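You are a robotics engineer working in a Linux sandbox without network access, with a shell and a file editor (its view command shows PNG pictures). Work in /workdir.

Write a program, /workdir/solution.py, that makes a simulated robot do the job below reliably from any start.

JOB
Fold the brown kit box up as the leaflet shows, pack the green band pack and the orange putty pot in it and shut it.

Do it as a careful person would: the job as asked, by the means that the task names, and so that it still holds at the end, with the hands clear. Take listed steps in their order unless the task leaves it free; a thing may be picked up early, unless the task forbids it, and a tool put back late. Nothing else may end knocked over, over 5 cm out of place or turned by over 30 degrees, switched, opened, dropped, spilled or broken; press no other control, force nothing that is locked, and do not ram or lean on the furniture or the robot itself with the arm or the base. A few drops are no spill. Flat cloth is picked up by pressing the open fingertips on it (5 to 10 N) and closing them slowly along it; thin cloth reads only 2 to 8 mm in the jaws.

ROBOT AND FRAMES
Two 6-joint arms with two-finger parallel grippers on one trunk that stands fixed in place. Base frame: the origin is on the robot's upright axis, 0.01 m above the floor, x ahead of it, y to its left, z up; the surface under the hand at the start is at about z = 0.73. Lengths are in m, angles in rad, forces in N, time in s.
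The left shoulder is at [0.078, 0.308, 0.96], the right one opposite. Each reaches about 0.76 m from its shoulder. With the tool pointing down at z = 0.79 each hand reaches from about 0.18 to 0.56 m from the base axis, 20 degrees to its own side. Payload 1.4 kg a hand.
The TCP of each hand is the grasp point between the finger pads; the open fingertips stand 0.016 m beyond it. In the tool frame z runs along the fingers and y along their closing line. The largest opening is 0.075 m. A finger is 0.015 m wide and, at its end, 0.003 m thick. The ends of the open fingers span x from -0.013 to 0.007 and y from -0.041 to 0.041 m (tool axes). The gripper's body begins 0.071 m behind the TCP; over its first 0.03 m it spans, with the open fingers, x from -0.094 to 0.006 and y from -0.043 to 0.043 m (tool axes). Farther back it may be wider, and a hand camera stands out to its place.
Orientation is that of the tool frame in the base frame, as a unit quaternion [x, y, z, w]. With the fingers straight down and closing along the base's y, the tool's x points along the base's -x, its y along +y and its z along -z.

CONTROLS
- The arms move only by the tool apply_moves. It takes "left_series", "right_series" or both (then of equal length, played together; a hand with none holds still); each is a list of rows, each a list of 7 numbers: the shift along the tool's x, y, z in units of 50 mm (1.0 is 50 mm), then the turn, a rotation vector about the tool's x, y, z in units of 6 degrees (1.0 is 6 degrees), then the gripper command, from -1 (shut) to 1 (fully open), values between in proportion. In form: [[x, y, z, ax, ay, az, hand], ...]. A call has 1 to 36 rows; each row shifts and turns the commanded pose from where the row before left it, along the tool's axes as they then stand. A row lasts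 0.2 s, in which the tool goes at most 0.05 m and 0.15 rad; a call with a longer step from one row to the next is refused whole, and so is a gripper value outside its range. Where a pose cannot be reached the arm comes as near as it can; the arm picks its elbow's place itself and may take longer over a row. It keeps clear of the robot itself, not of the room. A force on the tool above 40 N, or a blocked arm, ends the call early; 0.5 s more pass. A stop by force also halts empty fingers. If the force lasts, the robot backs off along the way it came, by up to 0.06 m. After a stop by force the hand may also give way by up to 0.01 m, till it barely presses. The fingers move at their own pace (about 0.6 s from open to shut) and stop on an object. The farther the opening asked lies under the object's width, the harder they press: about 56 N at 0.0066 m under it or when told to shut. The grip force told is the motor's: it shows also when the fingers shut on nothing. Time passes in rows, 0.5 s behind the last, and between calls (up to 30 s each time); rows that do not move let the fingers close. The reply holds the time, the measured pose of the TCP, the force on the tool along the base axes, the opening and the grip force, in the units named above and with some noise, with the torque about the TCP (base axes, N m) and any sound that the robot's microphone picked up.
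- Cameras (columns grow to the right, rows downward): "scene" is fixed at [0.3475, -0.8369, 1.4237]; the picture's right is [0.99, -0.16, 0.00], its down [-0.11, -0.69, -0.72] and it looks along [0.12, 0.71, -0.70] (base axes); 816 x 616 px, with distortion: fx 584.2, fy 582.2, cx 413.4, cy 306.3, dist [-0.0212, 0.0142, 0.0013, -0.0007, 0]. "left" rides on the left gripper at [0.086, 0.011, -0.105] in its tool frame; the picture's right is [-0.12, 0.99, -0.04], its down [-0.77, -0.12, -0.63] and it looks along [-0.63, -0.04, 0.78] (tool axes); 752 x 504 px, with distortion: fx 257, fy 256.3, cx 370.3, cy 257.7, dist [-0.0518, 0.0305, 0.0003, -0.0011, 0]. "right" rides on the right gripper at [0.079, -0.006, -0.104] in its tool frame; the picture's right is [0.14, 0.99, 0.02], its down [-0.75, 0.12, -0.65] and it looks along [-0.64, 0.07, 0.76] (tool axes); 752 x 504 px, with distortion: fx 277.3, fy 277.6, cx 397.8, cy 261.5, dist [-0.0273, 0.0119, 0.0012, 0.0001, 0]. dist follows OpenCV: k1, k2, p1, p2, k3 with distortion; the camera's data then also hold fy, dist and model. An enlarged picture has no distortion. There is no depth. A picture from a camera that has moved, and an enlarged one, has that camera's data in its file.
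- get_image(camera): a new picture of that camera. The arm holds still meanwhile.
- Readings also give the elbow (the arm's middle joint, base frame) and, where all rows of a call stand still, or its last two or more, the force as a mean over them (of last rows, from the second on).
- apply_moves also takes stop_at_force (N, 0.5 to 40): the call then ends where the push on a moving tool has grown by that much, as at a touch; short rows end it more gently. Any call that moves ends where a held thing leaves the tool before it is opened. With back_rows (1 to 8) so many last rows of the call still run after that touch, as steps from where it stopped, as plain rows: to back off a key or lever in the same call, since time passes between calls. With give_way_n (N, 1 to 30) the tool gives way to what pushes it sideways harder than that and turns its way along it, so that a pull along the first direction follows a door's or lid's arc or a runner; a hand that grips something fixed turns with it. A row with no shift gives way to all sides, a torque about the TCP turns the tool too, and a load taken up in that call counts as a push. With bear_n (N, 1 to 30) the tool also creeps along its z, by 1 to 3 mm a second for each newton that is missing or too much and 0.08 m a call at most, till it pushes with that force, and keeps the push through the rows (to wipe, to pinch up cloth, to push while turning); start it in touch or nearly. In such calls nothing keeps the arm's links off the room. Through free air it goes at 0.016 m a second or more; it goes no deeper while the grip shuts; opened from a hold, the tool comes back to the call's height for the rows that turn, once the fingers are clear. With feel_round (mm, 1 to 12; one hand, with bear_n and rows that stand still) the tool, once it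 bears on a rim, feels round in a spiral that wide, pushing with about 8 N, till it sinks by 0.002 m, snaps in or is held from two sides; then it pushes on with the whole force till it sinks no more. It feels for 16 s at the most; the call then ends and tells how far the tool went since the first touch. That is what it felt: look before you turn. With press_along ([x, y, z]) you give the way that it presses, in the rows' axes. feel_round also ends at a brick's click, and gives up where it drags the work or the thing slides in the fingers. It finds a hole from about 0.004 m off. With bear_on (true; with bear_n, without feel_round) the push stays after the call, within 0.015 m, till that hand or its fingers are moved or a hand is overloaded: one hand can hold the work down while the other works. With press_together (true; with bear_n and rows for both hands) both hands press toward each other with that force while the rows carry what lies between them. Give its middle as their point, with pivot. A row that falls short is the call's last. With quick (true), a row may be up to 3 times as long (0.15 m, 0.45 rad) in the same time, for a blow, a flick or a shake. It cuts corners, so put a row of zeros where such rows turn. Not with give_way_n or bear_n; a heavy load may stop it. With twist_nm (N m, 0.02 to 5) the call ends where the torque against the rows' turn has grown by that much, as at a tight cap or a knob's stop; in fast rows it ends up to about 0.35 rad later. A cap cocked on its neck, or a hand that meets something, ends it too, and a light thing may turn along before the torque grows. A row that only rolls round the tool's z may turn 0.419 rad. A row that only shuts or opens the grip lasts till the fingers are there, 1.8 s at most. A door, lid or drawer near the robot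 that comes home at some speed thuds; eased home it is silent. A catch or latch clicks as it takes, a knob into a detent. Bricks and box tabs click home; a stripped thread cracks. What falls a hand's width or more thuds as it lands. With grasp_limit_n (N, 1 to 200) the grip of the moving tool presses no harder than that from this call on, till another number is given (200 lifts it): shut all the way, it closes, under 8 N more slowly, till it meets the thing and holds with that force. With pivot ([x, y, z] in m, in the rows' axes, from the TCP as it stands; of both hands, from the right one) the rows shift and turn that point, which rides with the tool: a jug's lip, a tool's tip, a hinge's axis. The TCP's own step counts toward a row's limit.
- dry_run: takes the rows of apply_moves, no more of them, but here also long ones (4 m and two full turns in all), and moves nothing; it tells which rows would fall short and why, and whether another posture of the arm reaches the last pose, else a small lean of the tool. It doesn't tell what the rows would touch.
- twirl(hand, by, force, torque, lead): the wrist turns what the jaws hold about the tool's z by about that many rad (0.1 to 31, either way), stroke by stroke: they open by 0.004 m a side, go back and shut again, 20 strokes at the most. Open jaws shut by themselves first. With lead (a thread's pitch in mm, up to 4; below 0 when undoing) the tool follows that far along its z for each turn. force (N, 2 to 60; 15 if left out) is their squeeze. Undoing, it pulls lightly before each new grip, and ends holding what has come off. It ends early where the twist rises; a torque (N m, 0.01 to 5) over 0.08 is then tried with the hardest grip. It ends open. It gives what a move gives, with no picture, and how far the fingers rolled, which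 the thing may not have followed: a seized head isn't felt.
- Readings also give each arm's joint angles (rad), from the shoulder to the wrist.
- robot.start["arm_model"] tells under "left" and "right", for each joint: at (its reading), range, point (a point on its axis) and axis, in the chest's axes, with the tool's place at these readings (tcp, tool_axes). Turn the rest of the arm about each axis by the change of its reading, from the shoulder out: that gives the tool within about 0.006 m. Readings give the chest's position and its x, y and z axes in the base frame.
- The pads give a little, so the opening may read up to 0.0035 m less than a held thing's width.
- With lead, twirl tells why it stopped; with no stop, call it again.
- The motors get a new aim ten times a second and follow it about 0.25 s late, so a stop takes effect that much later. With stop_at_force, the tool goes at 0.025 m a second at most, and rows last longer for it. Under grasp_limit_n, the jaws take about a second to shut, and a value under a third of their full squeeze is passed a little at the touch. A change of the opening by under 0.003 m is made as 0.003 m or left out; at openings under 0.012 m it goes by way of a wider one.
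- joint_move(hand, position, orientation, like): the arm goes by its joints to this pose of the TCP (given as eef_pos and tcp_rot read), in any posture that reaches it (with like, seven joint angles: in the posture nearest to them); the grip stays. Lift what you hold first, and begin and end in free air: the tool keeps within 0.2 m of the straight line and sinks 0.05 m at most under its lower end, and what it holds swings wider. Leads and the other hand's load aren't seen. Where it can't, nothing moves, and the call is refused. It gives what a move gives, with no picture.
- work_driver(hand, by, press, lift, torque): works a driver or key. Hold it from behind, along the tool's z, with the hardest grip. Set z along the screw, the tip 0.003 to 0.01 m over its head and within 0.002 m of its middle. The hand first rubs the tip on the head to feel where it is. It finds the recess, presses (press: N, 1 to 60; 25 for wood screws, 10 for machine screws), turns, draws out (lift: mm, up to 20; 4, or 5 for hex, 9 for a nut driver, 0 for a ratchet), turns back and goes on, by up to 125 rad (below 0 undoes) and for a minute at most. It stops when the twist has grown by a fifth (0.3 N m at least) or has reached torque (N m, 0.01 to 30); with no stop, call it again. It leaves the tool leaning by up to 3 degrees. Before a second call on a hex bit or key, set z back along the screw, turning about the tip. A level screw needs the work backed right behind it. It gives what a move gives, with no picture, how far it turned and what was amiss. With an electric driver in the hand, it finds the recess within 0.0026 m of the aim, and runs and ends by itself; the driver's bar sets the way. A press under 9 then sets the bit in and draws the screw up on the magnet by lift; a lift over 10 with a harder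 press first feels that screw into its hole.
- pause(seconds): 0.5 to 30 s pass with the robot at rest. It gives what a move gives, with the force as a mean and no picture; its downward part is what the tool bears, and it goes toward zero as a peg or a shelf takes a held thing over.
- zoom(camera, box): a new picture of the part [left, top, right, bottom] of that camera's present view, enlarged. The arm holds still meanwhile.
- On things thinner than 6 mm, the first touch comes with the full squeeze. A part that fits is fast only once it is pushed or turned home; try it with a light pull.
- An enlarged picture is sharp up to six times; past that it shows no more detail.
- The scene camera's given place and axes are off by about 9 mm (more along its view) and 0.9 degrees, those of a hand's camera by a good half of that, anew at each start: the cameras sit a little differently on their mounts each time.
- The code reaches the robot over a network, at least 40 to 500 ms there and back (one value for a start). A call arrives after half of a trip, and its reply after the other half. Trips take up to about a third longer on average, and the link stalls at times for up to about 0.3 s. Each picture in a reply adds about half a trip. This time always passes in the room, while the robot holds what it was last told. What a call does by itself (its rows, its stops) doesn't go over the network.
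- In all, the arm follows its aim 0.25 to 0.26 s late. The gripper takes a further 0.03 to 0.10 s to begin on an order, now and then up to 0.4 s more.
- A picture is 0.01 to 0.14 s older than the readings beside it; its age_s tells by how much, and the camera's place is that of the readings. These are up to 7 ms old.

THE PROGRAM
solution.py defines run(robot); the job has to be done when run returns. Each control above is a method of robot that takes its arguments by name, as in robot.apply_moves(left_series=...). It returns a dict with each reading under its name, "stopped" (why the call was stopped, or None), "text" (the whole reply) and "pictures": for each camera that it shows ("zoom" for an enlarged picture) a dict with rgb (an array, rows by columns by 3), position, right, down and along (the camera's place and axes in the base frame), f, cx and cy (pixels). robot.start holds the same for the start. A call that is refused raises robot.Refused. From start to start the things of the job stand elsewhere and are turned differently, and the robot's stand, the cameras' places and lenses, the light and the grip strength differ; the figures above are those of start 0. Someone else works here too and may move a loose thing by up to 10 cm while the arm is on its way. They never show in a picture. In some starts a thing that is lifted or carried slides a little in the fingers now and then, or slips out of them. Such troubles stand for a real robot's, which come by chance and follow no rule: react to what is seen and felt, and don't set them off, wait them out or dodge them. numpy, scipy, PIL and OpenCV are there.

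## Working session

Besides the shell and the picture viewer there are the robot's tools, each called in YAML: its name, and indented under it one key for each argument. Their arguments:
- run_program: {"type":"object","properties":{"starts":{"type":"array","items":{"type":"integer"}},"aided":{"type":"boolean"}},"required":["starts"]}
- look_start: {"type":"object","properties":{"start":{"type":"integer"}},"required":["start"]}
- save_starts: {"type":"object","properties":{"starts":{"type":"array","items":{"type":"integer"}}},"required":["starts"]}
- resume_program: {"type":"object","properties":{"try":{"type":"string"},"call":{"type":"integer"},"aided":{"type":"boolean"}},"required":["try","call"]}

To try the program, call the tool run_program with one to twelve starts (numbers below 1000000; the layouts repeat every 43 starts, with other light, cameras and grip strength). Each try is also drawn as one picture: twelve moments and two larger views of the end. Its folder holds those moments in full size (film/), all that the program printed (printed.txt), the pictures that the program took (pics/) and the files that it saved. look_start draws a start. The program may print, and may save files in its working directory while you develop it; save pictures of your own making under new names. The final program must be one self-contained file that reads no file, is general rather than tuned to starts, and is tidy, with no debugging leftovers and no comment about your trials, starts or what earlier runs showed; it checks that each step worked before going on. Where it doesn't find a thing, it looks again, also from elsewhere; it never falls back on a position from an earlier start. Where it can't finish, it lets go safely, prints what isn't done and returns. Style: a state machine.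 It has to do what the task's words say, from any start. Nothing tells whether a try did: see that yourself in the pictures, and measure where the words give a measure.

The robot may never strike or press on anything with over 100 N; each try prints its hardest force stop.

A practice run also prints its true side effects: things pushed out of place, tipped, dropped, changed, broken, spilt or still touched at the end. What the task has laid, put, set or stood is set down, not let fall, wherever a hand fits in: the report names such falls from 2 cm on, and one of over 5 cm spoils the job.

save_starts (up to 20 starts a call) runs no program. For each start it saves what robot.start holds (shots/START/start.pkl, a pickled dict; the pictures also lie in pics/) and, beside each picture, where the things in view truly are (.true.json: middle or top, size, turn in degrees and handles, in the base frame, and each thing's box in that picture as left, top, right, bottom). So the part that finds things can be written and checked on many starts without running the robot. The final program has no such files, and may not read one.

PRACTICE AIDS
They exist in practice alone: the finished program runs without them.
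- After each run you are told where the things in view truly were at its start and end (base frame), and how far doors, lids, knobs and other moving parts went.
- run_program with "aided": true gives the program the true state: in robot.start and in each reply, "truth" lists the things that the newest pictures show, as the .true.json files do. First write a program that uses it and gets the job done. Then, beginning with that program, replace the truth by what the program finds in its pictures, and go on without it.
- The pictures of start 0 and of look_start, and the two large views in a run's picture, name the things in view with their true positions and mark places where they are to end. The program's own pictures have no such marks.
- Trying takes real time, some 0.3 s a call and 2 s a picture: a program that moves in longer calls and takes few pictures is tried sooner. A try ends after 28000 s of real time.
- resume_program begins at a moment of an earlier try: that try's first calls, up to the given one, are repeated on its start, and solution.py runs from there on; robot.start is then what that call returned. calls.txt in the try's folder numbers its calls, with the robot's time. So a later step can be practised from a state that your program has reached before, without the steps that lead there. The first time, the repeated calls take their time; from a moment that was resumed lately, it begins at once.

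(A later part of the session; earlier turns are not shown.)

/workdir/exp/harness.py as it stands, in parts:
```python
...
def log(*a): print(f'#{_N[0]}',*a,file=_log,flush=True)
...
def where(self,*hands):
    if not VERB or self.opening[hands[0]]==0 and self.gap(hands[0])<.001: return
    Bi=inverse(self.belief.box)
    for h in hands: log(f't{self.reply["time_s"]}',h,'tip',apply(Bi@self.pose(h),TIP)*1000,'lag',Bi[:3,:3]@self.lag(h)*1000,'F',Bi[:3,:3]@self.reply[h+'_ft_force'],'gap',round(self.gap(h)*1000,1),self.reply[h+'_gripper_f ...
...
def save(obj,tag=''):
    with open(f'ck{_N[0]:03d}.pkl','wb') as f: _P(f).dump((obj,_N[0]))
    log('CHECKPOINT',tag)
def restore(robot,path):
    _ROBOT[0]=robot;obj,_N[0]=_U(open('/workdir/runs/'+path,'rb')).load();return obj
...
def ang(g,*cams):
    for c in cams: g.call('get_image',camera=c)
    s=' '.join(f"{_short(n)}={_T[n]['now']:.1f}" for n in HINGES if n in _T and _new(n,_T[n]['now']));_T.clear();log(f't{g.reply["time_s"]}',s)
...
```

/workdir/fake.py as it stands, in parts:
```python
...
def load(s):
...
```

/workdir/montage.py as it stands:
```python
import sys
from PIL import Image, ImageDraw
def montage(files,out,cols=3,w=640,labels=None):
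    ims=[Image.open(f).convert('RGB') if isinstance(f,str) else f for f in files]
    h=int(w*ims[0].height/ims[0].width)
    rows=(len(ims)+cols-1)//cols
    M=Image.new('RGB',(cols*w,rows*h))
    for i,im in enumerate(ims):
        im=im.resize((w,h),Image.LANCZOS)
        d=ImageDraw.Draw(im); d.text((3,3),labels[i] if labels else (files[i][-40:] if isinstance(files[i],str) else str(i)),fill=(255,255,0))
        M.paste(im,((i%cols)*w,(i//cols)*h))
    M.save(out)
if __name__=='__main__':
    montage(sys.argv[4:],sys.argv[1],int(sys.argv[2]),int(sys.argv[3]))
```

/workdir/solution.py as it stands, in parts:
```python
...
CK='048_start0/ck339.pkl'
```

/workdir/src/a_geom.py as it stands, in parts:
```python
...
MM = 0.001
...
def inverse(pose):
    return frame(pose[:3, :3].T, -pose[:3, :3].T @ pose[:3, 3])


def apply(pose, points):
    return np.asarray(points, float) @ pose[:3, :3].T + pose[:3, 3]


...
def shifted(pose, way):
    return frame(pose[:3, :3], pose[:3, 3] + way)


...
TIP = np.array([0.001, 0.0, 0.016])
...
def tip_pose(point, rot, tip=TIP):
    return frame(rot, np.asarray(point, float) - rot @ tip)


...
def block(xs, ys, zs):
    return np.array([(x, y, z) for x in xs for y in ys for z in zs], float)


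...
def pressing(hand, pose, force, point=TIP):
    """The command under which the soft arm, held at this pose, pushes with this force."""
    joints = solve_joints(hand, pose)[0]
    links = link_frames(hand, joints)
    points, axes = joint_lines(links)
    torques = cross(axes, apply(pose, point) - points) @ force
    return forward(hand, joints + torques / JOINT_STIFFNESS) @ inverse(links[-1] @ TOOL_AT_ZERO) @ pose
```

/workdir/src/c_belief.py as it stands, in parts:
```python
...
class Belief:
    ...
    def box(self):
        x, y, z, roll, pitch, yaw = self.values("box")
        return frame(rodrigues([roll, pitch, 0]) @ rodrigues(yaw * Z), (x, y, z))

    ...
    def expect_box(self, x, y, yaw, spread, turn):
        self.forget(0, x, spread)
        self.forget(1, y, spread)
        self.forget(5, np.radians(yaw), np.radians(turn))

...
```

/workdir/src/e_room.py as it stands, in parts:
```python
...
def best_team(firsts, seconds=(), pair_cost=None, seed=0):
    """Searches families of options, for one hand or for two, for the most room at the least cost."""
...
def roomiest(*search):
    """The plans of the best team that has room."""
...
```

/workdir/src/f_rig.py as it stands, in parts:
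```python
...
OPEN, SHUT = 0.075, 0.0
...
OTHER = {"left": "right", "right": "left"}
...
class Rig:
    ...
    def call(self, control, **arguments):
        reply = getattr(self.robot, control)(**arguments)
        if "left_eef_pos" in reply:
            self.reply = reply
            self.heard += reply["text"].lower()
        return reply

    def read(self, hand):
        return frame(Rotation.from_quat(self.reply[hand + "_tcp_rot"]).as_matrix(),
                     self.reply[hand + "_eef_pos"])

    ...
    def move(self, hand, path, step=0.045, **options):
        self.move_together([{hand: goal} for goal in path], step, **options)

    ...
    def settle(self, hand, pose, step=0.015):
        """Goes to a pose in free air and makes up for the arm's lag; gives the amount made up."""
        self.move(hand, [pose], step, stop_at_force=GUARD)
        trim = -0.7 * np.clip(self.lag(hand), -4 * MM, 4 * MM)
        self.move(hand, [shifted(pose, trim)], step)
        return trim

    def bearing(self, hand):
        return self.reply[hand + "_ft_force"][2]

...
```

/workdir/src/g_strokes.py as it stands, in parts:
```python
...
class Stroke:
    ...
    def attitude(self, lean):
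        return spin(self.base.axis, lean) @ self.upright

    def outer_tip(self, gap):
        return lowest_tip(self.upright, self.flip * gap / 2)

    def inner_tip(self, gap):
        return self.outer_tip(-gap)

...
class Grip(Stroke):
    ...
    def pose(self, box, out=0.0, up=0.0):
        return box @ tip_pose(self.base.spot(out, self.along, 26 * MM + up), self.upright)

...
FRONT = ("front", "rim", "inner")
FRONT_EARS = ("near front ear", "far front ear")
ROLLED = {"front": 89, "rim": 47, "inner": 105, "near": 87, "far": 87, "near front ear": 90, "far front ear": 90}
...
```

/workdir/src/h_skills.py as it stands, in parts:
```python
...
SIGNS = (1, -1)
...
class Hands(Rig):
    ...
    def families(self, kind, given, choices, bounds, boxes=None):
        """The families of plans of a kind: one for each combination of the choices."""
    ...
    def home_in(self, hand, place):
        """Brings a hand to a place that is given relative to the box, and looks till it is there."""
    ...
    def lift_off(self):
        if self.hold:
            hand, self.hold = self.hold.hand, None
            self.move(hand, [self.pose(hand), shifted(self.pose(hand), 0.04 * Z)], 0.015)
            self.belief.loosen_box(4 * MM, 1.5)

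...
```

```bash
cd /workdir && cat exp/harness.py exp/e15.py exp/e17.py fake.py exp/fakehooks.py tmp/ck.py tmp/p1.py
```

```text
import pickle, os, time, traceback, copy, base64
np.set_printoptions(precision=1,suppress=True,linewidth=200)
VERB=1;SHOW=None
_log=open('log.txt','w');_N=[0];_T={}
def log(*a): print(f'#{_N[0]}',*a,file=_log,flush=True)
_NAMES={'right side':'near','left side':'far','back wall':'back','front wall':'front','wall top':'rim','inner wall':'inner','lid':'lid','lid flap':'flap','right lid wing':'near wing','left lid wing':'far wing','right back ear':'near back ear','left back ear':'far back ear','right front ear':'near front ear','left front ear':'far front ear','brown kit box':'B'}
def _short(n): return ''.join(w[0] for w in n.split()) if ' ' in n else n
_S={}
def _new(n,v):
    if abs(_S.get(n,0)-v)>2: _S[n]=v;return True
def _truth(r):
    T={}
    for t in r.get('truth') or []:
        n=t['name'].replace('brown kit box ','');T[_NAMES.get(n,n)]=t
    return T
_call=Rig.call
def call(self,control,**a):
    r=_call(self,control,**a);_N[0]+=1
    if control in('get_image','zoom'): _T.update(_truth(r))
    elif control!='dry_run':
        ex=[l for l in r['text'].split('\n') if not l.startswith(('left_','right_','time_s','chest','left joints','right joints'))]
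        if ex or r['stopped']: log('TEXT',r['stopped'],ex)
    return r
Rig.call=call
def where(self,*hands):
    if not VERB or self.opening[hands[0]]==0 and self.gap(hands[0])<.001: return
    Bi=inverse(self.belief.box)
    for h in hands: log(f't{self.reply["time_s"]}',h,'tip',apply(Bi@self.pose(h),TIP)*1000,'lag',Bi[:3,:3]@self.lag(h)*1000,'F',Bi[:3,:3]@self.reply[h+'_ft_force'],'gap',round(self.gap(h)*1000,1),self.reply[h+'_gripper_force'],'tilt',np.degrees((Bi@self.pose(h))[:2,2]*-1))
Rig.where=where
def _vget(self):
    d={k:v for k,v in self.__dict__.items() if k not in('smooth','debug','rgb','hidden')}
    d['jpg']=cv2.imencode('.jpg',self.rgb,[cv2.IMWRITE_JPEG_QUALITY,96,cv2.IMWRITE_JPEG_SAMPLING_FACTOR,cv2.IMWRITE_JPEG_SAMPLING_FACTOR_444])[1];d['hid']=cv2.imencode('.png',self.hidden)[1];return d
def _vset(d):
    v=View.__new__(View);d=dict(d);v.rgb=cv2.imdecode(d.pop('jpg'),1);v.hidden=cv2.imdecode(d.pop('hid'),0);v.__dict__.update(d);v.smooth=cv2.GaussianBlur(v.rgb.astype(np.float32),(0,0),0.8)+8;return v
_fit=fit_box
def fit_box(belief,views,*a,**k):
    pickle.dump(dict(belief=copy.deepcopy(belief.__dict__),views=[_vget(v) for v in views],truth=dict(_T),a=a,k=k),open(f'fit{_N[0]:03d}.pkl','wb'))
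    out=_fit(belief,views,*a,**k);A=belief.angles
    s=' '.join(f"{_short(n)}={A[n]:.0f}"+(f"~{belief.doubt(n):.0f}" if belief.doubt(n)>2 else '')+(f"/{_T[n]['now']:.0f}" if n in _T else '') for n in HINGES if _new(n,_T.get(n,{}).get('now',A[n])) or n in _T and abs(A[n]-_T[n]['now'])>3)
    b=_T.get('B')
    log('fit',' '.join(f'{v.name[0]}{m:.0f}/{t:.0f}' for v,(m,t) in zip(views,out)),'box',(belief.box[:3,3]*1000).round(0),f'{belief.yaw:.1f}',*(['d',((belief.box[:3,3]-b['centre'])*1000).round(0),round((belief.yaw-b['yaw'])%360-180),f"tilt{b['tilt']}" if b['tilt'] else ''] if b else []),s)
    _T.clear()
    return out
class _P(pickle.Pickler):
    def persistent_id(s,o):
        if o is _ROBOT[0]: return ('robot',)
        if isinstance(o,View): return ('view',_vget(o))
        if isinstance(o,type) and globals().get(o.__name__) is o and o.__module__==__name__: return ('cls',o.__name__)
class _U(pickle.Unpickler):
    def persistent_load(s,p): return _ROBOT[0] if p[0]=='robot' else _vset(p[1]) if p[0]=='view' else globals()[p[1]]
_ROBOT=[None]
def save(obj,tag=''):
    with open(f'ck{_N[0]:03d}.pkl','wb') as f: _P(f).dump((obj,_N[0]))
    log('CHECKPOINT',tag)
def restore(robot,path):
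    _ROBOT[0]=robot;obj,_N[0]=_U(open('/workdir/runs/'+path,'rb')).load();return obj
def peek(rig,*names):
    """a fit that starts from the true angles"""
    views=[rig.picture(n) for n in names or ['scene']]
    for n in HINGES:
        if n in _T and abs(_T[n]['now']-rig.belief.angles[n])>1: rig.belief.expect(n,_T[n]['now'],1)
    rig.belief.loosen_box(.004,1.5);fit_box(rig.belief,views)
def run(robot):
    _ROBOT[0]=robot
    try: main(robot)
    except Exception: log(traceback.format_exc())
def ang(g,*cams):
    for c in cams: g.call('get_image',camera=c)
    s=' '.join(f"{_short(n)}={_T[n]['now']:.1f}" for n in HINGES if n in _T and _new(n,_T[n]['now']));_T.clear();log(f't{g.reply["time_s"]}',s)
YI=[.103,.11,.12,.222,.085,.21,.125,.195,.14,.12,.125,.153,.175,.14,.085,.195,.13,.16,.18,.17]
CEN=[[0.387, -0.178], [0.369, -0.184], [0.436, -0.22], [0.425, -0.093], [0.43, -0.198], [0.433, -0.054], [0.45, -0.13], [0.295, -0.149], [0.279, -0.178], [0.403, -0.193], [0.431, -0.194], [0.347, -0.08], [0.48, -0.078], [0.397, -0.136], [0.313, -0.18], [0.433, -0.085], [0.294, -0.101], [0.291, -0.082], [0.348, -0.077], [0.326, -0.054]]
def seed(robot):
    g=Hands(robot);T=_truth(robot.start);t=T['B'];b=g.belief
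    b.expect_box(*t['centre'][:2],t['yaw']%360-180,.01,2);b.mean[2]=.74
    fit_box(b,[g.picture('scene')])
    fy=apply(b.box,[[.085,.19,0],[-.085,.19,0]])[:,1].max();by=apply(b.box,[0,-.333,0])[1]
    g.yi=fy=YI[int(np.argmin([np.hypot(*(np.array(c)-t['centre'][:2])) for c in CEN]))]
    g.obstacles['left']=(block((0,1),(fy+.005,1),(0,g.table+.125)),(-.02,0));g.obstacles['right']=(block((.2,1),(-1,by),(0,g.table+.13)),(-.02,0))
    for h in HANDS: g.calibrate(h)
    return g
Rig.look=peek
Rig.hold=None
FLOOR=((-65,65),(-65,65))
KEYS=[(0,0,0),(5,20,15),(10,42,20),(30,43,20),(65,44,20),(90,50,22)]
def steps(g):
    S=[]
    for s in('far','near'):
        S+=[lambda s=s:g.prise((s,),[(0,),(180,)],FLOOR),lambda s=s:g.push((s,),[(0,),(180,)],FLOOR,142)]
    S.append(lambda:g.shift(['near','far'],frame(spin(Z,12),(.385,g.yi-.25,g.belief.box[2,3]))))
    wide=((-76,76),(-200,170))
    for e in('far back ear','near back ear','far front ear','near front ear'): S.append(lambda e=e:g.tuck(e,wide,124))
    sp=((-65,65),(-65,0))
    S+=[lambda:g.prise(FRONT,KEYS,sp,8,70),lambda:g.push(FRONT,KEYS,sp,140,6),lambda:g.roll(((-65,65),(-200,0)))]
    return S
def main(robot):
    g=seed(robot) if 'FAKE' in globals() or not CK else restore(robot,CK)
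    for i,f in list(enumerate(steps(g)))[getattr(g,'step',0):]:
        globals()['VERB']=i>8
        f();g.step=i+1;save(g,g.step)
def main(robot):
    g=restore(robot,CK);h='left';b=g.belief;c=g.clasp;g.look(h)
    g.move(h,[(b.box@tip_pose((c.along,.076,z),c.attitude(3)),.02) for z in(.02,.005)],.01);g.where(h);ang(g,h)
    for f in(8,15,30,50):
        g.heard='';g.move(h,[SHUT,SHUT],grasp_limit_n=f);g.where(h);ang(g,h)
        if 'click' in g.heard: break
    g.move(h,[.025,.025],grasp_limit_n=200);ang(g,h)
    if 'click' in g.heard:
        g.move(h,[shifted(g.pose(h),.08*Z)],.02);g.look(h);save(g)
"""offline kinematic stand-in: python3 fake.py starts... (uses solution.py); no physics, no vision"""
import os;os.environ["OMP_NUM_THREADS"]=os.environ["OPENBLAS_NUM_THREADS"]="1"
import sys,pickle,glob,json,os,time
import numpy as np
from scipy.spatial.transform import Rotation as Ro
def load(s):
    os.makedirs(f'/workdir/tmp/fake{s}',exist_ok=True);os.chdir(f'/workdir/tmp/fake{s}')
    G={'__name__':'sol'};exec(compile(open('/workdir/solution.py').read(),'/workdir/solution.py','exec'),G)
    st=pickle.load(open(f'/workdir/shots/{s}/start.pkl','rb'));T={}
    for f in glob.glob(f'/workdir/shots/{s}/pics/*.true.json'):
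        d=json.load(open(f))
        for t in (d if isinstance(d,list) else d.get('things',d)): T[t['name']]=t
    st['truth']=list(T.values())
    class R:
        start=st;Refused=ValueError
        def __init__(s): s.r={k:v for k,v in st.items() if k!='truth'};s.r['text']='';s.r['stopped']=None;s.r['pictures']=dict(st['pictures'],zoom=st['pictures']['scene'])
        def apply_moves(s,**a):
            s.r=dict(s.r)
            for h in('left','right'):
                rows=a.get(h+'_series',[])
                for row in rows:
                    assert np.linalg.norm(row[:3])<=1.001 and np.linalg.norm(row[3:6])*6<=8.6,row
                    q=Ro.from_quat(s.r[h+'_tcp_rot']);s.r[h+'_eef_pos']=s.r[h+'_eef_pos']+q.apply(row[:3])*.05
                    s.r[h+'_tcp_rot']=(q*Ro.from_rotvec(np.radians(row[3:6])*6)).as_quat();s.r[h+'_finger_gap']=(row[6]+1)/2*.075
                    if G['solve_joints'](h,G['frame'](Ro.from_quat(s.r[h+'_tcp_rot']).as_matrix(),s.r[h+'_eef_pos']))[1]<-.02: G['log']('FAKE SHORT',h,G['solve_joints'](h,G['frame'](Ro.from_quat(s.r[h+'_tcp_rot']).as_matrix(),s.r[h+'_eef_pos'])))
                if rows: n=len(rows)
            s.r['time_s']=round(s.r['time_s']+n*.2+1,1);return s.r
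        def get_image(s,**a): return s.r
        zoom=pause=get_image
    G['fit_box']=lambda b,v,*a,**k:[(100,100)]*len(v);G['find_fingertips']=lambda *a:True;G['save']=lambda *a:0
    Rig=G['Rig'];Rig.picture=lambda s,n:s.scene
    Rig.land=lambda s,h,p,*a,**k:s.move(h,[p]);Rig.felt_height=lambda *a:0
    G['FAKE']=True
    if os.path.exists('/workdir/exp/fakehooks.py'): exec(compile(open('/workdir/exp/fakehooks.py').read(),'/workdir/exp/fakehooks.py','exec'),G)
    return G,R()
def one(s):
    G,r=load(s);t=time.time();G['run'](r);G['_log'].close()
    L=open('log.txt').read().split('\n')
    rooms=[l.split()[2:4] for l in L if ' roomiest ' in l]
    out=f"{s} cpu{time.time()-t:.0f} t{r.r['time_s']:.0f} n{G['_N'][0]} short{sum('FAKE SHORT' in l for l in L)} "+' '.join(f'{float(x):.0f}/{c}' for x,c in rooms[6:])
    if any('Traceback' in l for l in L): out+='\n   '+' > '.join(l.split(', ')[-1][3:]+':'+l.split(', ')[-2][5:] for l in L if l.startswith('  File'))+' '+[l for l in L if l.strip()][-1]
    return out+"".join("\n   "+l for l in L if " WHY " in l)
if __name__=='__main__':
    from multiprocessing import Pool
    for o in Pool(2).imap(one,[int(a) for a in sys.argv[1:]] or range(20)): print(o,flush=True)
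_gap=Rig.gap
Rig.gap=lambda s,h:max(_gap(s,h),.002)
import sys,os;os.chdir('/workdir/tmp')
G={'__name__':'sol'};exec(compile(open('/workdir/solution.py').read(),'/workdir/solution.py','exec'),G);globals().update({k:v for k,v in G.items() if k!='__name__'})
if __name__=='__main__':
  for a in sys.argv[1:]:
    g=restore(None,a);print(a,[(h,g.reply[h+'_ft_force'],g.lag(h)*1000) for h in HANDS],g.hold,g.hold and g.hold.force)
import os;os.environ["OMP_NUM_THREADS"]=os.environ["OPENBLAS_NUM_THREADS"]="1"
exec(open('/workdir/tmp/ck.py').read().split("if __name__")[0])
class Press(Hold):
    touching = FRONT + FRONT_EARS+('near','far')
    def __init__(self, hand, force, x, yaw, lx, ly):
        super().__init__(hand, force, x, 0.076, yaw, lx, ly)
        self.local = shifted(self.local, 0.054 * Z);self.cost*=.5
    def hover(s,box): return shifted(box@s.local,.015*Z),0
class Pinch(Stroke):
    touching = FRONT + FRONT_EARS
    def __init__(s,hand,flip,pitch,along,lean):
        super().__init__((),'inner',hand,flip,pitch,along);s.lean=lean;s.text+=f' l{lean:.0f}'
    def stands(s, box):
        l=np.radians(s.lean);gap=.0097*np.cos(l)+.035*np.sin(abs(l))
        return [(box@(tip_pose((s.along,.083,.022),s.attitude(-s.lean),s.outer_tip(gap)) if l>0 else tip_pose((s.along,.073,.022),s.attitude(-s.lean),s.inner_tip(gap))),gap,())]
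def job(a):
    (x,y,yaw),hand,leans=a
    g=restore(None,'040_start0/ck339.pkl');b=g.belief;b.expect_box(x,y,yaw,.001,.1)
    g.obstacles={'left':(block((0,1),(y+.255,1),(0,g.table+.125)),(-.02,0))}
    for n,v in zip(FRONT+('near','far')+FRONT_EARS,(90,55,122,88,88,90,90)): b.expect(n,v,1)
    t=min((best_team(g.families(Pinch,(hand,),[SIGNS],[(-25,25),(-.06,.06),leans]),g.families(Press,(OTHER[hand],28),[],[(-.08,.08),(-180,180),(-35,35),(-35,35)]),lambda *a:0,seed=s) for s in range(3)),key=cost_of)
    return f'{a} {t.room*1000:.0f}/{t.cost*1000:.0f} '+str([o.plan for o in t.options])
from multiprocessing import Pool
for o in Pool(2).imap(job,list(itertools.product([(.385,-.15,12),(.385,-.04,12),(.42,-.15,-10)],HANDS,[(-25,0),(0,30)]))): print(o)
```

```bash
cd /workdir && ls runs | tail -5; ls runs/049_start0; python3 - <<'E'
import json,glob
for f in glob.glob('shots/0/pics/*scene*.true.json'):
    d=json.load(open(f))
    for t in (d if isinstance(d,list) else d.get('things',d)): print(json.dumps(t)[:420])
E
ls tmp | head -80; ls pics | head
```

```text
045_start0
046_start0
047_start0
048_start0
049_start0
calls.txt
film
film.png
fit340.pkl
log.txt
pics
printed.txt
solution.py
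{"name": "brown kit box", "centre": [0.387, -0.178, 0.732], "size": [0.183, 0.163, 0.003], "yaw": -168.0, "tilt": 0, "foot_top_z": [0.73, 0.733], "box": [315, 291, 454, 387]}
{"name": "green band pack", "centre": [0.556, 0.026, 0.749], "size": [0.1, 0.046, 0.018], "yaw": 94.0, "tilt": 0, "foot_top_z": [0.74, 0.758], "box": [440, 224, 476, 261]}
{"name": "brown kit box inside", "top": [0.388, -0.18, 0.733], "size": [0.156, 0.126], "yaw": -168.0}
{"name": "orange putty pot", "centre": [0.591, -0.101, 0.752], "size": [0.056, 0.056, 0.024], "yaw": 96.0, "tilt": 0, "foot_top_z": [0.74, 0.764], "box": [477, 267, 510, 296]}
{"name": "blue lead", "centre": [0.452, 0.393, 0.743], "corners": [[0.659, 0.394, 0.747], [0.245, 0.39, 0.747], [0.245, 0.39, 0.747], [0.659, 0.394, 0.747]], "top_z": 0.747, "box": [398, 146, 467, 157]}
{"name": "brown kit box right side", "centre": [0.272, -0.202, 0.732], "moves": "turns", "axis": [-0.2, 0.98, 0.0], "pivot": [0.298, -0.197, 0.732], "now": -0.0, "shut_open": [90.0, 0.0], "box": [284, 319, 340, 397]}
{"name": "red lead", "centre": [0.452, 0.361, 0.743], "corners": [[0.659, 0.363, 0.747], [0.245, 0.359, 0.747], [0.245, 0.359, 0.747], [0.659, 0.363, 0.747]], "top_z": 0.747}
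{"name": "brown kit box back wall", "centre": [0.409, -0.284, 0.732], "moves": "turns", "axis": [-0.98, -0.2, 0.0], "pivot": [0.404, -0.258, 0.732], "now": 0.0, "shut_open": [90.0, 0.0], "box": [340, 355, 468, 416]}
{"name": "brown kit box right back ear", "centre": [0.294, -0.307, 0.732], "handles": [[0.302, -0.329, 0.732]], "moves": "turns", "axis": [-0.98, -0.2, 0.0], "pivot": [0.287, -0.279, 0.732], "now": -0.0, "shut_open": [90.0, 0.0], "box": [307, 387, 349, 426]}
{"name": "black lead", "centre": [0.453, 0.33, 0.743], "corners": [[0.66, 0.332, 0.747], [0.246, 0.328, 0.747], [0.246, 0.328, 0.747], [0.66, 0.332, 0.747]], "top_z": 0.747}
{"name": "brown kit box front wall", "centre": [0.366, -0.072, 0.732], "moves": "turns", "axis": [0.98, 0.2, 0.0], "pivot": [0.371, -0.098, 0.732], "now": 0.1, "shut_open": [90.0, 0.0], "box": [307, 273, 417, 317]}
{"name": "brown kit box right front ear", "centre": [0.25, -0.097, 0.732], "handles": [[0.25, -0.074, 0.732]], "moves": "turns", "axis": [0.98, 0.2, 0.0], "pivot": [0.255, -0.126, 0.732], "now": 0.1, "shut_open": [90.0, 0.0], "box": [280, 296, 313, 326]}
{"name": "blue plug", "centre": [0.223, 0.39, 0.747], "size": [0.014, 0.014, 0.048], "yaw": 90.0, "tilt": 90, "foot_top_z": [0.74, 0.754]}
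{"name": "red plug", "centre": [0.224, 0.359, 0.747], "size": [0.014, 0.014, 0.048], "yaw": -88.0, "tilt": 90, "foot_top_z": [0.74, 0.754]}
{"name": "yellow lead", "centre": [0.453, 0.299, 0.743], "corners": [[0.66, 0.301, 0.747], [0.246, 0.297, 0.747], [0.246, 0.297, 0.747], [0.66, 0.301, 0.747]], "top_z": 0.747}
{"name": "brown kit box wall top", "centre": [0.36, -0.043, 0.732], "moves": "turns", "axis": [0.98, 0.2, 0.0], "pivot": [0.36, -0.046, 0.732], "now": 0.0, "shut_open": [90.0, 0.0], "box": [308, 271, 404, 296]}
am.py
am0.pkl
am2.py
cal.pkl
cal.py
ck.py
fake0
fake1
fake10
fake11
fake12
fake13
fake14
fake15
fake16
fake17
fake18
fake19
fake2
fake3
fake4
fake5
fake6
fake7
fake8
fake9
flat.py
g_skills_old.py
h.py
lay.py
log.txt
m.png
p1.py
rect.py
sf.py
t1.py
t2.py
t3.py
t4.py
top.py
```

```bash
cd /workdir && python3 - <<'E'
import json,glob
for f in glob.glob('shots/0/pics/*scene*.true.json'):
    d=json.load(open(f))
    for t in (d if isinstance(d,list) else d.get('things',d))[16:]: print(json.dumps(t)[:260])
E
./L 048; ./L 049; cat runs/049_start0/printed.txt | tail -5; ls runs/049_start0/pics | head -30
```

```text
/workdir/runs/048_start0
#284 roomiest 9.5 9 Clasp left inner at13 f1 p0 l28 g0 Hold right [-58 76] lean [-17 -9] x [-0.3 1]
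#284 roomiest 10.2 3 Roll left inner at13 f1 p0 g0 Hold right [-1 -65] lean [-24 -12] x [-0.9 0]
#286 fit l128/129 box [385 -152 735] 11.4 d [-15 -2 3] -1 front=40/40 rim=25/25 inner=8/8 near=75/74 nfe=77/77 nbe=73/73 far=75/74 ffe=82/81 fbe=72/72
#290 t527.0 left tip [15.5 84.5 72.9] lag [2 -2.1 5.3] F [1 1.9 5] gap 56.6 0.5 tilt [-0.4 10.8] front=78.1 rim=49.2 inner=18.7 nfe=87.7 ffe=86.8
#292 drive 162 160 4 3 | 172 170 3.7 5 | 182 176 3.4 7 | 188 179 4.3 6 | 191 180 6.1 6 | 192 181 8.5 5 | 193 183 10.9 4 | 195 185 13.0 3 front=93.6 rim=42.1 inner=45.6 near=81.1 nfe=116.1 far=81.2 ffe=114.5
#301 t538.4 left tip [14.8 76.8 68] lag [1.9 -1.3 -1.2] F [4.4 -5.6 -0.3] gap 60.4 0.0 tilt [-0 11.7] front=83.6 inner=32.5 nfe=88.1 ffe=88.1
#303 drive 162 159 4 3 | 171 168 4.0 3 | 180 176 4.0 3 | 188 184 4.3 2 | 196 189 4.6 3 | 201 194 5.8 2 | 206 199 7.0 1 | 211 214 8.2 4 | 226 222 6.4 4 | 234 227 6.7 4 | 239 234 7.9 4 | 246 242 8.5 4 front=89.0 inner=107.7 near=85.8 far=85.8
#316 t554.2 left tip [13.2 71 27.3] lag [0.4 0 1] F [3.9 -2.7 -0.4] gap 27.4 3.2 tilt [0.1 26.2] rim=44.9 inner=100.1
#317 CHECKPOINT 
#320 fit r89/91 box [388 -148 735] 11.7 d [-11 2 3] 0 
#323 [-61.8 76.1 57.1] 13.3 
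#325 [-64.6 79.6 54.8] 22.5 rim=50.2 inner=96.5
#327 [-69.4 77.7 50.8] 22.4 
#329 [-72.4 77.3 47] 31.7 rim=73.4 inner=74.7 back=-2.2 rim=91.8 inner=70.0 near=89.3 far=89.3 rim=76.2 back=-0.0
#336 t588.1 left tip [16.7 62.7 26.9] lag [4 -14.6 7.5] F [-4.2 5.2 5.2] gap 13.7 21.1 tilt [-0.3 6.5] inner=91.1
#338 t589.6 left tip [13.5 70.7 24] lag [0.7 -6.4 4] F [-4.2 7.2 1.7] gap 17.9 0.3 tilt [0.3 4.6] inner=85.8
#339 CHECKPOINT 12

/workdir/runs/049_start0
#340 fit l94/94 box [390 -150 735] 11.4 d [-14 -2 3] -1 front=88/89 rim=75/75 inner=88/88 near=88/88 nfe=90/90 nbe=73/72 far=88/88 ffe=90/90 fbe=72/72
#341 t592.9 left tip [-1.9 88.7 -4] lag [9.3 -23.1 21.5] F [8 -3.2 27.2] gap 19.0 6.2 tilt [4.2 -3.9] inner=94.2
#343 t594.2 left tip [-1.9 88.7 -4] lag [9.3 -23.1 21.5] F [7.2 -3.1 26.3] gap 19.0 6.2 tilt [4.2 -3.9] 
#345 t595.5 left tip [-2.1 88.7 -5.2] lag [9 -23 20.2] F [3.6 1.8 26] gap 18.6 13.7 tilt [4.4 -4.1] inner=96.9
#347 t596.9 left tip [-1.8 91.2 -4.2] lag [9.3 -20.5 21.1] F [7.1 -2.6 26] gap 12.5 17.1 tilt [4.2 -4.6] rim=68.6 inner=109.7
#349 t598.2 left tip [-2.1 93.1 -4.8] lag [8.9 -18.5 20.3] F [3.2 4.2 27.2] gap 9.1 55.9 tilt [4.4 -5.2]  rim=71.6

389_left.json
389_left.png
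390_left.json
390_left.png
392_left.json
392_left.png
394_left.json
394_left.png
396_left.json
396_left.png
398_left.json
398_left.png
400_left.json
400_left.png
402_left.json
402_left.png
```

```bash
cd /workdir && cat > tmp/p2.py <<'E'
import os;os.environ["OMP_NUM_THREADS"]=os.environ["OPENBLAS_NUM_THREADS"]="1"
exec(open('/workdir/tmp/ck.py').read().split("if __name__")[0])
class Pull(Stroke):
    touching = FRONT + FRONT_EARS
    def __init__(s,hand,flip,pitch,along,lean):
        super().__init__((),'inner',hand,flip,pitch,along);s.lean=lean;s.text+=f' l{lean:.0f}'
    def stands(s, box):
        return [(box@tip_pose((s.along,.073+d,.018),s.attitude(-s.lean),s.inner_tip(OPEN)),OPEN,ROLLED) for d in(0,.012)]
def job(a):
    (x,y,yaw),hand,leans=a
    g=restore(None,'040_start0/ck339.pkl');b=g.belief;b.expect_box(x,y,yaw,.001,.1)
    g.obstacles={'left':(block((0,1),(y+.255,1),(0,g.table+.125)),(-.02,0))}
    t=min((best_team(g.families(Pull,(hand,),[SIGNS],[(-25,25),(-.04,.04),leans]),g.families(Press,(OTHER[hand],28),[],[(-.075,.075),(-180,180),(-35,35),(-35,35)]),lambda *a:0,seed=s) for s in range(3)),key=cost_of)
    return f'{a} {t.room*1000:.0f}/{t.cost*1000:.0f} '+str([(round(o.room*1000),o.plan) for o in t.options])
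from multiprocessing import Pool
for o in Pool(2).imap(job,list(itertools.product([(.385,-.15,12),(.385,-.1,12),(.385,-.04,12),(.35,-.15,12),(.42,-.15,-10),(.385,-.15,-10),(.385,-.15,30)],['left'],[(-2,2)]))): print(o)
E
time python3 tmp/p2.py
```

```text
((0.385, -0.15, 12), 'left', (-2, 2)) 6/14 [(24, Pull left inner at18 f1 p-11 l2 g0), (18, Hold right [-47.  76.] lean [-18. -13.] x [-0.3  0.9])]
((0.385, -0.1, 12), 'left', (-2, 2)) 9/11 [(24, Pull left inner at15 f1 p-10 l2 g0), (14, Hold right [-51.  76.] lean [-16. -16.] x [-0.4  0.9])]
((0.385, -0.04, 12), 'left', (-2, 2)) 7/11 [(23, Pull left inner at15 f1 p-7 l2 g0), (22, Hold right [-45.  76.] lean [-15. -17.] x [-0.4  0.9])]
((0.35, -0.15, 12), 'left', (-2, 2)) 6/24 [(15, Pull left inner at33 f1 p-10 l2 g0), (11, Hold right [-27.  76.] lean [-23. -17.] x [-0.2  1. ])]
((0.42, -0.15, -10), 'left', (-2, 2)) 8/13 [(16, Pull left inner at5 f1 p-12 l2 g0), (24, Hold right [-48.  76.] lean [-26. -17.] x [-0.5  0.9])]
((0.385, -0.15, -10), 'left', (-2, 2)) 7/11 [(24, Pull left inner at5 f1 p-7 l2 g0), (21, Hold right [-52.  76.] lean [-17. -17.] x [-0.5  0.9])]
((0.385, -0.15, 30), 'left', (-2, 2)) 7/25 [(12, Pull left inner at39 f1 p-10 l1 g0), (7, Hold right [-14.  76.] lean [-25. -19.] x [-0.5  0.9])]
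real	0m8.602s
user	0m14.160s
sys	0m0.220s
```

```bash
cd /workdir && cat > exp/e17.py <<'E'
class Pull(Stroke):
    touching = FRONT + FRONT_EARS
    def __init__(s,c,pitch,along):
        super().__init__((),'inner',c.hand,c.flip,pitch,along);s.c=c
    def place(s,box,d,lean=2,gap=OPEN): return box@tip_pose((s.along,.073+d,.018),s.attitude(-lean),s.inner_tip(gap)),gap
    def stands(s, box):
        return [(*s.place(box,d),ROLLED) for d in(0,.012)]+s.c.stands(box)
def main(robot):
    g=restore(robot,CK);h='left';o='right';b=g.belief;c=g.clasp;g.call('pause',seconds=.5)
    pull,press=roomiest(g.families(Pull,(c,),[],[(-20,20),(c.along,c.along+.01)]),g.families(Press,(o,27),[],[(-.072,.072),(-180,180),(-35,35),(-35,35)]),lambda *a:0)
    g.lift_off();g.home_in(o,press.hover);pose=b.box@press.local
    trim=g.settle(o,shifted(pose,9*MM*Z))
    for force in (3,10,18,press.force):
        g.move(o,[pressing(o,shifted(pose,trim-.2*MM*force*Z),-force*Z)],.008)
        log(apply(inverse(b.box)@g.pose(o),TIP)*1000,g.bearing(o))
    g.call('pause',seconds=4);ang(g,o)
    for d,lean,gap in((-.012,20,.05),(-.008,14,OPEN),(-.004,8,OPEN),(0,4,OPEN),(.004,2,OPEN),(.008,2,OPEN),(.014,2,OPEN),(.02,2,OPEN),(.028,2,OPEN)):
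        g.heard='';g.move(h,[pull.place(b.box,d,lean,gap)],.01);g.where(h);ang(g,h)
        if 'click' in g.heard: break
    g.call('pause',seconds=3);ang(g,o)
    g.pull,g.press=pull,press;save(g)
E
./mk exp/e17.py 048_start0/ck317.pkl
```

```text
(no output)
```

resume_program:
  try: "048_start0"
  call: 317
  aided: true

```text
start 0: the program ran to its end; ended at 591 s after 32 calls; force stops 0; side effects: kit box roll is still touched; kit box inner is still touched; picture: runs/050_start0/film.png
truly, at the start (base frame, m): brown kit box middle [0.387, -0.178, 0.732], turned -168.0 degrees; green band pack middle [0.556, 0.026, 0.749], turned 94.0 degrees; brown kit box inside top [0.388, -0.18, 0.733], turned -168.0 degrees; orange putty pot middle [0.591, -0.101, 0.752], turned 96.0 degrees; blue lead middle [0.452, 0.393, 0.743]; brown kit box right side middle [0.272, -0.202, 0.732], turned to -0.0 degrees (shut 90.0, open 0.0); red lead middle [0.452, 0.361, 0.743]; brown kit box back wall middle [0.409, -0.284, 0.732], turned to 0.0 degrees (shut 90.0, open 0.0); brown kit box right back ear middle [0.294, -0.307, 0.732], turned to -0.0 degrees (shut 90.0, open 0.0); black lead middle [0.453, 0.33, 0.743]; brown kit box front wall middle [0.366, -0.072, 0.732], turned to 0.1 degrees (shut 90.0, open 0.0); brown kit box right front ear middle [0.25, -0.097, 0.732], turned to 0.1 degrees (shut 90.0, open 0.0); blue plug middle [0.223, 0.39, 0.747], turned 90.0 degrees; red plug middle [0.224, 0.359, 0.747], turned -88.0 degrees; yellow lead middle [0.453, 0.299, 0.743]; brown kit box wall top middle [0.36, -0.043, 0.732], turned to 0.0 degrees (shut 90.0, open 0.0)
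truly, at the end (base frame, m): brown kit box middle [0.405, -0.136, 0.732], turned -161.0 degrees; green band pack middle [0.556, 0.026, 0.749], turned 94.0 degrees; brown kit box inside top [0.405, -0.137, 0.733], turned -161.0 degrees; orange putty pot middle [0.591, -0.101, 0.752], turned 96.0 degrees; brown kit box front wall middle [0.378, -0.058, 0.758], turned to 88.9 degrees (shut 90.0, open 0.0); brown kit box wall top middle [0.379, -0.061, 0.784], turned to 96.6 degrees (shut 90.0, open 0.0); brown kit box right front ear middle [0.32, -0.082, 0.758], turned to 89.5 degrees (shut 90.0, open 0.0); brown kit box inner wall middle [0.383, -0.073, 0.76], turned to 63.3 degrees (shut 90.0, open 0.0); brown kit box right side middle [0.319, -0.166, 0.758], turned to 90.0 degrees (shut 90.0, open 0.0); brown kit box left side middle [0.491, -0.106, 0.758], turned to 90.0 degrees (shut 90.0, open 0.0); brown kit box right back ear middle [0.374, -0.239, 0.758], turned to 72.6 degrees (shut 90.0, open 0.0); kit goods board middle [0.57, -0.02, 0.735], turned -80.0 degrees; brown kit box left back ear middle [0.494, -0.197, 0.758], turned to 71.8 degrees (shut 90.0, open 0.0); brown kit box back wall middle [0.441, -0.238, 0.732], turned to -0.0 degrees (shut 90.0, open 0.0); suction unit middle [0.324, 0.179, 0.789], turned -179.0 degrees; muscle stimulator middle [0.584, 0.181, 0.789], turned -179.0 degrees
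truly, parts that move: brown kit box right side turns from 90 (shut) to 0 (open) degrees: -0 at the start, -0 to 90 on the way, 90 at the end; brown kit box back wall turns from 90 (shut) to 0 (open) degrees: 0 at the start, -2 to 0 on the way, -0 at the end; brown kit box right back ear turns from 90 (shut) to 0 (open) degrees: -0 at the start, -0 to 72.6 on the way, 72.6 at the end; brown kit box front wall turns from 90 (shut) to 0 (open) degrees: 0.1 at the start, 0.1 to 94.3 on the way, 88.9 at the end; brown kit box right front ear turns from 90 (shut) to 0 (open) degrees: 0.1 at the start, 0.1 to 116.2 on the way, 89.5 at the end; brown kit box wall top turns from 90 (shut) to 0 (open) degrees: 0 at the start, 0 to 96.8 on the way, 96.6 at the end; brown kit box inner wall turns from 90 (shut) to 0 (open) degrees: 8 at the start, 8 to 107.7 on the way, 63.3 at the end; brown kit box left back ear turns from 90 (shut) to 0 (open) degrees: 71.9 at the start, 71.8 to 71.9 on the way, 71.8 at the end
```

```bash
cd /workdir && ./L
```

```text
/workdir/runs/050_start0
#318 roomiest 8.7 14 Pull left inner at15 f1 p-12 g0 Hold right [-53 76] lean [-19 -17] x [-0.4 0.9]
#321 fit r96/98 box [389 -148 735] 11.8 d [-10 2 3] 0 front=89/88 rim=45/45 inner=100/100 near=86/86 nfe=90/89 nbe=73/73 far=85/86 ffe=90 fbe=72/72
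#324 [-57.9 76.9 56.4] 11.8
#325 [-60 79 54.7] 20.3
#326 [-65 78.8 51.3] 21.9
#327 [-68.1 75.8 45.9] 30.1 rim=78.3 inner=68.2
#330 t577.4 left tip [12.5 81.8 11.6] lag [-9 -3.1 0.8] F [2.7 -4.9 -2.4] gap 49.8 0.6 tilt [-9.9 20.1] rim=94.0 inner=64.1 near=89.6 far=89.6
#332 t579.0 left tip [22.1 95 13.5] lag [0.7 -6.8 3.8] F [-2.8 4.1 1.8] gap 74.5 0.5 tilt [-12.2 14.8] rim=96.7 inner=57.9
#334 t580.1 left tip [23.6 95.6 17.9] lag [2.4 -10.9 4.6] F [-3.2 3.4 1.3] gap 74.9 0.2 tilt [-12.6 10.4] 
#336 t581.2 left tip [24.5 98.9 20.5] lag [3.3 -11.8 4.7] F [-2.4 3.5 0.6] gap 74.9 0.5 tilt [-12.6 6.6] inner=63.0
#338 t582.4 left tip [24.3 101 21.8] lag [3.1 -13.8 4.7] F [-1.9 3.3 1.6] gap 74.9 0.8 tilt [-12.8 5.1] 
#340 t583.5 left tip [25.1 102 20.2] lag [3.9 -16.7 3.2] F [2.1 -7.4 2.7] gap 74.9 1.6 tilt [-12.8 5.2] 
#342 t584.7 left tip [25.3 102.8 19.1] lag [4.1 -22 2.3] F [2.9 -9.4 -0.5] gap 74.9 2.5 tilt [-12.8 6.4] 
#344 t585.8 left tip [25.1 108.4 19.3] lag [3.9 -22.4 2.6] F [3.3 -9.3 -1.1] gap 74.9 2.5 tilt [-12.6 6.5] 
#346 t587.0 left tip [24.7 116.2 19.6] lag [3.5 -22.6 2.9] F [2.1 -9.6 -0.9] gap 74.9 2.9 tilt [-12.6 6.6]  
#349 CHECKPOINT 
```

```bash
cd /workdir && cat > tmp/p2.py <<'E'
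import os;os.environ["OMP_NUM_THREADS"]=os.environ["OPENBLAS_NUM_THREADS"]="1"
exec(open('/workdir/tmp/ck.py').read().split("if __name__")[0])
class Pinch(Stroke):
    touching = FRONT + FRONT_EARS
    def __init__(s,hand,flip,pitch,along,lean):
        super().__init__((),'inner',hand,flip,pitch,along);s.lean=lean;s.text+=f' l{lean:.0f}';s.cost*=.3
    def stands(s, box):
        l=np.radians(s.lean);gap=.0097*np.cos(l)+.035*np.sin(abs(l))
        return [(box@(tip_pose((s.along,.083,.022),s.attitude(-s.lean),s.outer_tip(gap)) if l>0 else tip_pose((s.along,.073,.022),s.attitude(-s.lean),s.inner_tip(gap))),gap,ROLLED)]
def job(a):
    (x,y,yaw),(hand,leans)=a
    g=restore(None,'040_start0/ck339.pkl');b=g.belief;b.expect_box(x,y,yaw,.001,.1)
    g.obstacles={'left':(block((0,1),(y+.255,1),(0,g.table+.125)),(-.02,0))}
    t=min((best_team(g.families(Pinch,(hand,),[SIGNS],[(-35,35),(-.06,.06),leans]),g.families(Press,(OTHER[hand],28),[],[(-.075,.075),(-180,180),(-35,35),(-35,35)]),lambda *a:0,seed=s) for s in range(4)),key=cost_of)
    return f'{a[0]} {t.room*1000:.0f}/{t.cost*1000:.0f} '+str([(round(o.room*1000),o.plan) for o in t.options])
from multiprocessing import Pool
for o in Pool(2).imap(job,list(itertools.product([(.385,-.15,12),(.385,-.04,12),(.35,-.15,12),(.42,-.15,-10),(.385,-.15,30)],[('left',(-1,1)),('right',(-1,1)),('right',(-30,0))]))): print(o)
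E
time python3 tmp/p2.py
```

```text
(0.385, -0.15, 12) 3/53 [(5, Pinch left inner at-31 f-1 p-11 l-0 g0), (6, Hold right [68. 76.] lean [ 17. -24.] x [-0.2  0.8])]
(0.385, -0.15, 12) -10/89 [(14, Pinch right inner at23 f1 p2 l-1 g0), (11, Hold left [-9. 76.] lean [-27.  31.] x [-0.7 -0.7])]
(0.385, -0.15, 12) 10/19 [(10, Pinch right inner at46 f1 p-20 l-30 g0), (11, Hold left [-17.  76.] lean [-28.  17.] x [-0.7 -0.7])]
(0.385, -0.04, 12) -1/62 [(21, Pinch left inner at12 f1 p-3 l1 g0), (18, Hold right [-27.  76.] lean [-20. -32.] x [-0.4  0.8])]
(0.385, -0.04, 12) 1/25 [(1, Pinch right inner at-32 f1 p-35 l-0 g0), (21, Hold left [47. 76.] lean [25. 14.] x [-0.2 -0.9])]
(0.385, -0.04, 12) 8/11 [(17, Pinch right inner at2 f1 p-8 l-29 g0), (8, Hold left [-66.  76.] lean [-12.  16.] x [-0.6 -0.8])]
(0.35, -0.15, 12) 1/52 [(1, Pinch left inner at-21 f-1 p-15 l-0 g0), (6, Hold right [66. 76.] lean [ 21. -20.] x [-0.3  0.9])]
(0.35, -0.15, 12) 0/28 [(0, Pinch right inner at-8 f1 p-35 l-0 g0), (14, Hold left [62. 76.] lean [29. 16.] x [-0.3 -0.8])]
(0.35, -0.15, 12) -3/35 [(-3, Pinch right inner at-13 f1 p-35 l-10 g0), (19, Hold left [56. 76.] lean [29. 17.] x [-0.3 -0.8])]
(0.42, -0.15, -10) 14/6 [(14, Pinch left inner at-46 f1 p-35 l-0 g0), (15, Hold right [65. 76.] lean [3. 1.] x [-0.4  0.9])]
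(0.42, -0.15, -10) 1/32 [(9, Pinch right inner at34 f1 p5 l0 g0), (1, Hold left [-75.  76.] lean [-31.  14.] x [0.7 0.7])]
(0.42, -0.15, -10) 14/5 [(14, Pinch right inner at-5 f1 p-2 l-30 g0), (16, Hold left [-64.  76.] lean [-19.  16.] x [-0.6 -0.8])]
(0.385, -0.15, 30) 6/15 [(6, Pinch left inner at58 f-1 p30 l0 g0), (16, Hold right [-65.  76.] lean [-10. -12.] x [-0.2 -1. ])]
(0.385, -0.15, 30) 6/23 [(9, Pinch right inner at4 f1 p-35 l0 g0), (6, Hold left [73. 76.] lean [24. 17.] x [-0.5  0.8])]
(0.385, -0.15, 30) 13/13 [(14, Pinch right inner at-60 f1 p-6 l-30 g0), (13, Hold left [55. 76.] lean [28. 18.] x [-0.5  0.9])]
real	0m17.011s
user	0m30.398s
sys	0m0.264s
```

```bash
cd /workdir && ls runs/050_start0/pics | grep png | tail -3
```

```text
395_left.png
397_left.png
399_right.png
```

```bash
cd /workdir && python3 montage.py tmp/m.png 2 752 runs/049_start0/pics/402_left.png runs/050_start0/pics/397_left.png runs/050_start0/pics/399_right.png runs/049_start0/pics/390_left.png
```

```text
(no output)
```

View /workdir/tmp/m.png

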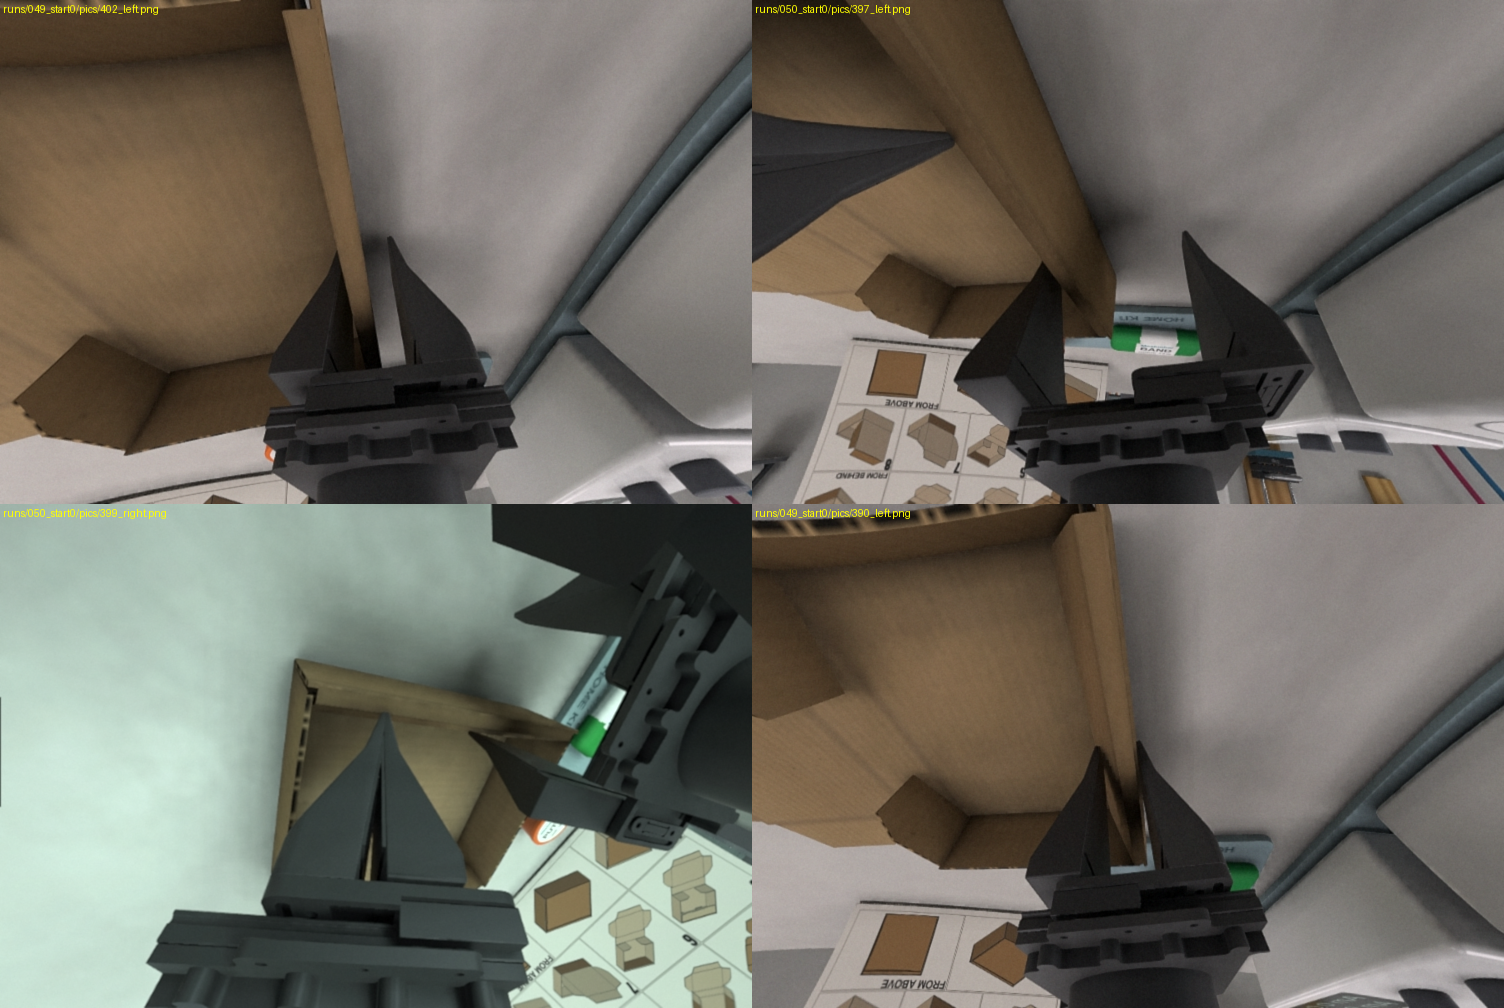

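```bash
cd /workdir && cat tmp/sf.py; ls runs/036_start0/*.pkl | xargs -n1 basename | tr '\n' ' '; ./L 036 225 245
```

```text
import sys;sys.path.insert(0,'/workdir')
from dev import *
ims=[]
for a in sys.argv[1:]:
    r,n=a.split(':');b,V,d=loadfit(glob.glob(f'/workdir/runs/{r}*/fit{int(n):03d}.pkl')[0])
    print(a,b.box[:3,3]*1000,np.sqrt(np.diag(b.cov)[:6])*1000,fit_box(b,V),b.box[:3,3]*1000)
    ims+=[dbg(v) for v in V]
tile(ims,2,750)
ck195.pkl ck225.pkl ck251.pkl ck284.pkl ck305.pkl fit170.pkl fit178.pkl fit180.pkl fit195.pkl fit199.pkl fit210.pkl fit225.pkl fit229.pkl fit238.pkl fit251.pkl fit255.pkl fit257.pkl fit264.pkl fit284.pkl fit286.pkl fit305.pkl /workdir/runs/036_start0
#225 fit r72/94 box [387 -149 733] 11.3 d [-13 -0 1] -1 nfe=77/77
#225 CHECKPOINT 9
#225 roomiest 17.2 1 Prise left inner at-15 f1 p1 g53 Hold right [-16 -14] lean [-7 -1] x [-0.9 0.4]
#229 fit r110/116 box [387 -152 734] 11.8 d [-13 -3 2] 0 
#238 fit l121/128 box [386 -148 734] 11.9 d [-14 1 2] 0 
#244 t449.1 left tip [-17.2 170.8 0.7] lag [0.1 1 5.1] F [1.1 -0.2 9.3] gap 52.1 0.1 tilt [1.2 6.8]
#245 t451.6 left tip [-15.4 158.2 2.5] lag [-17.2 55 -15.1] F [-4.2 17.2 3.6] gap 53.2 6.9 tilt [1.1 7.6]
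```

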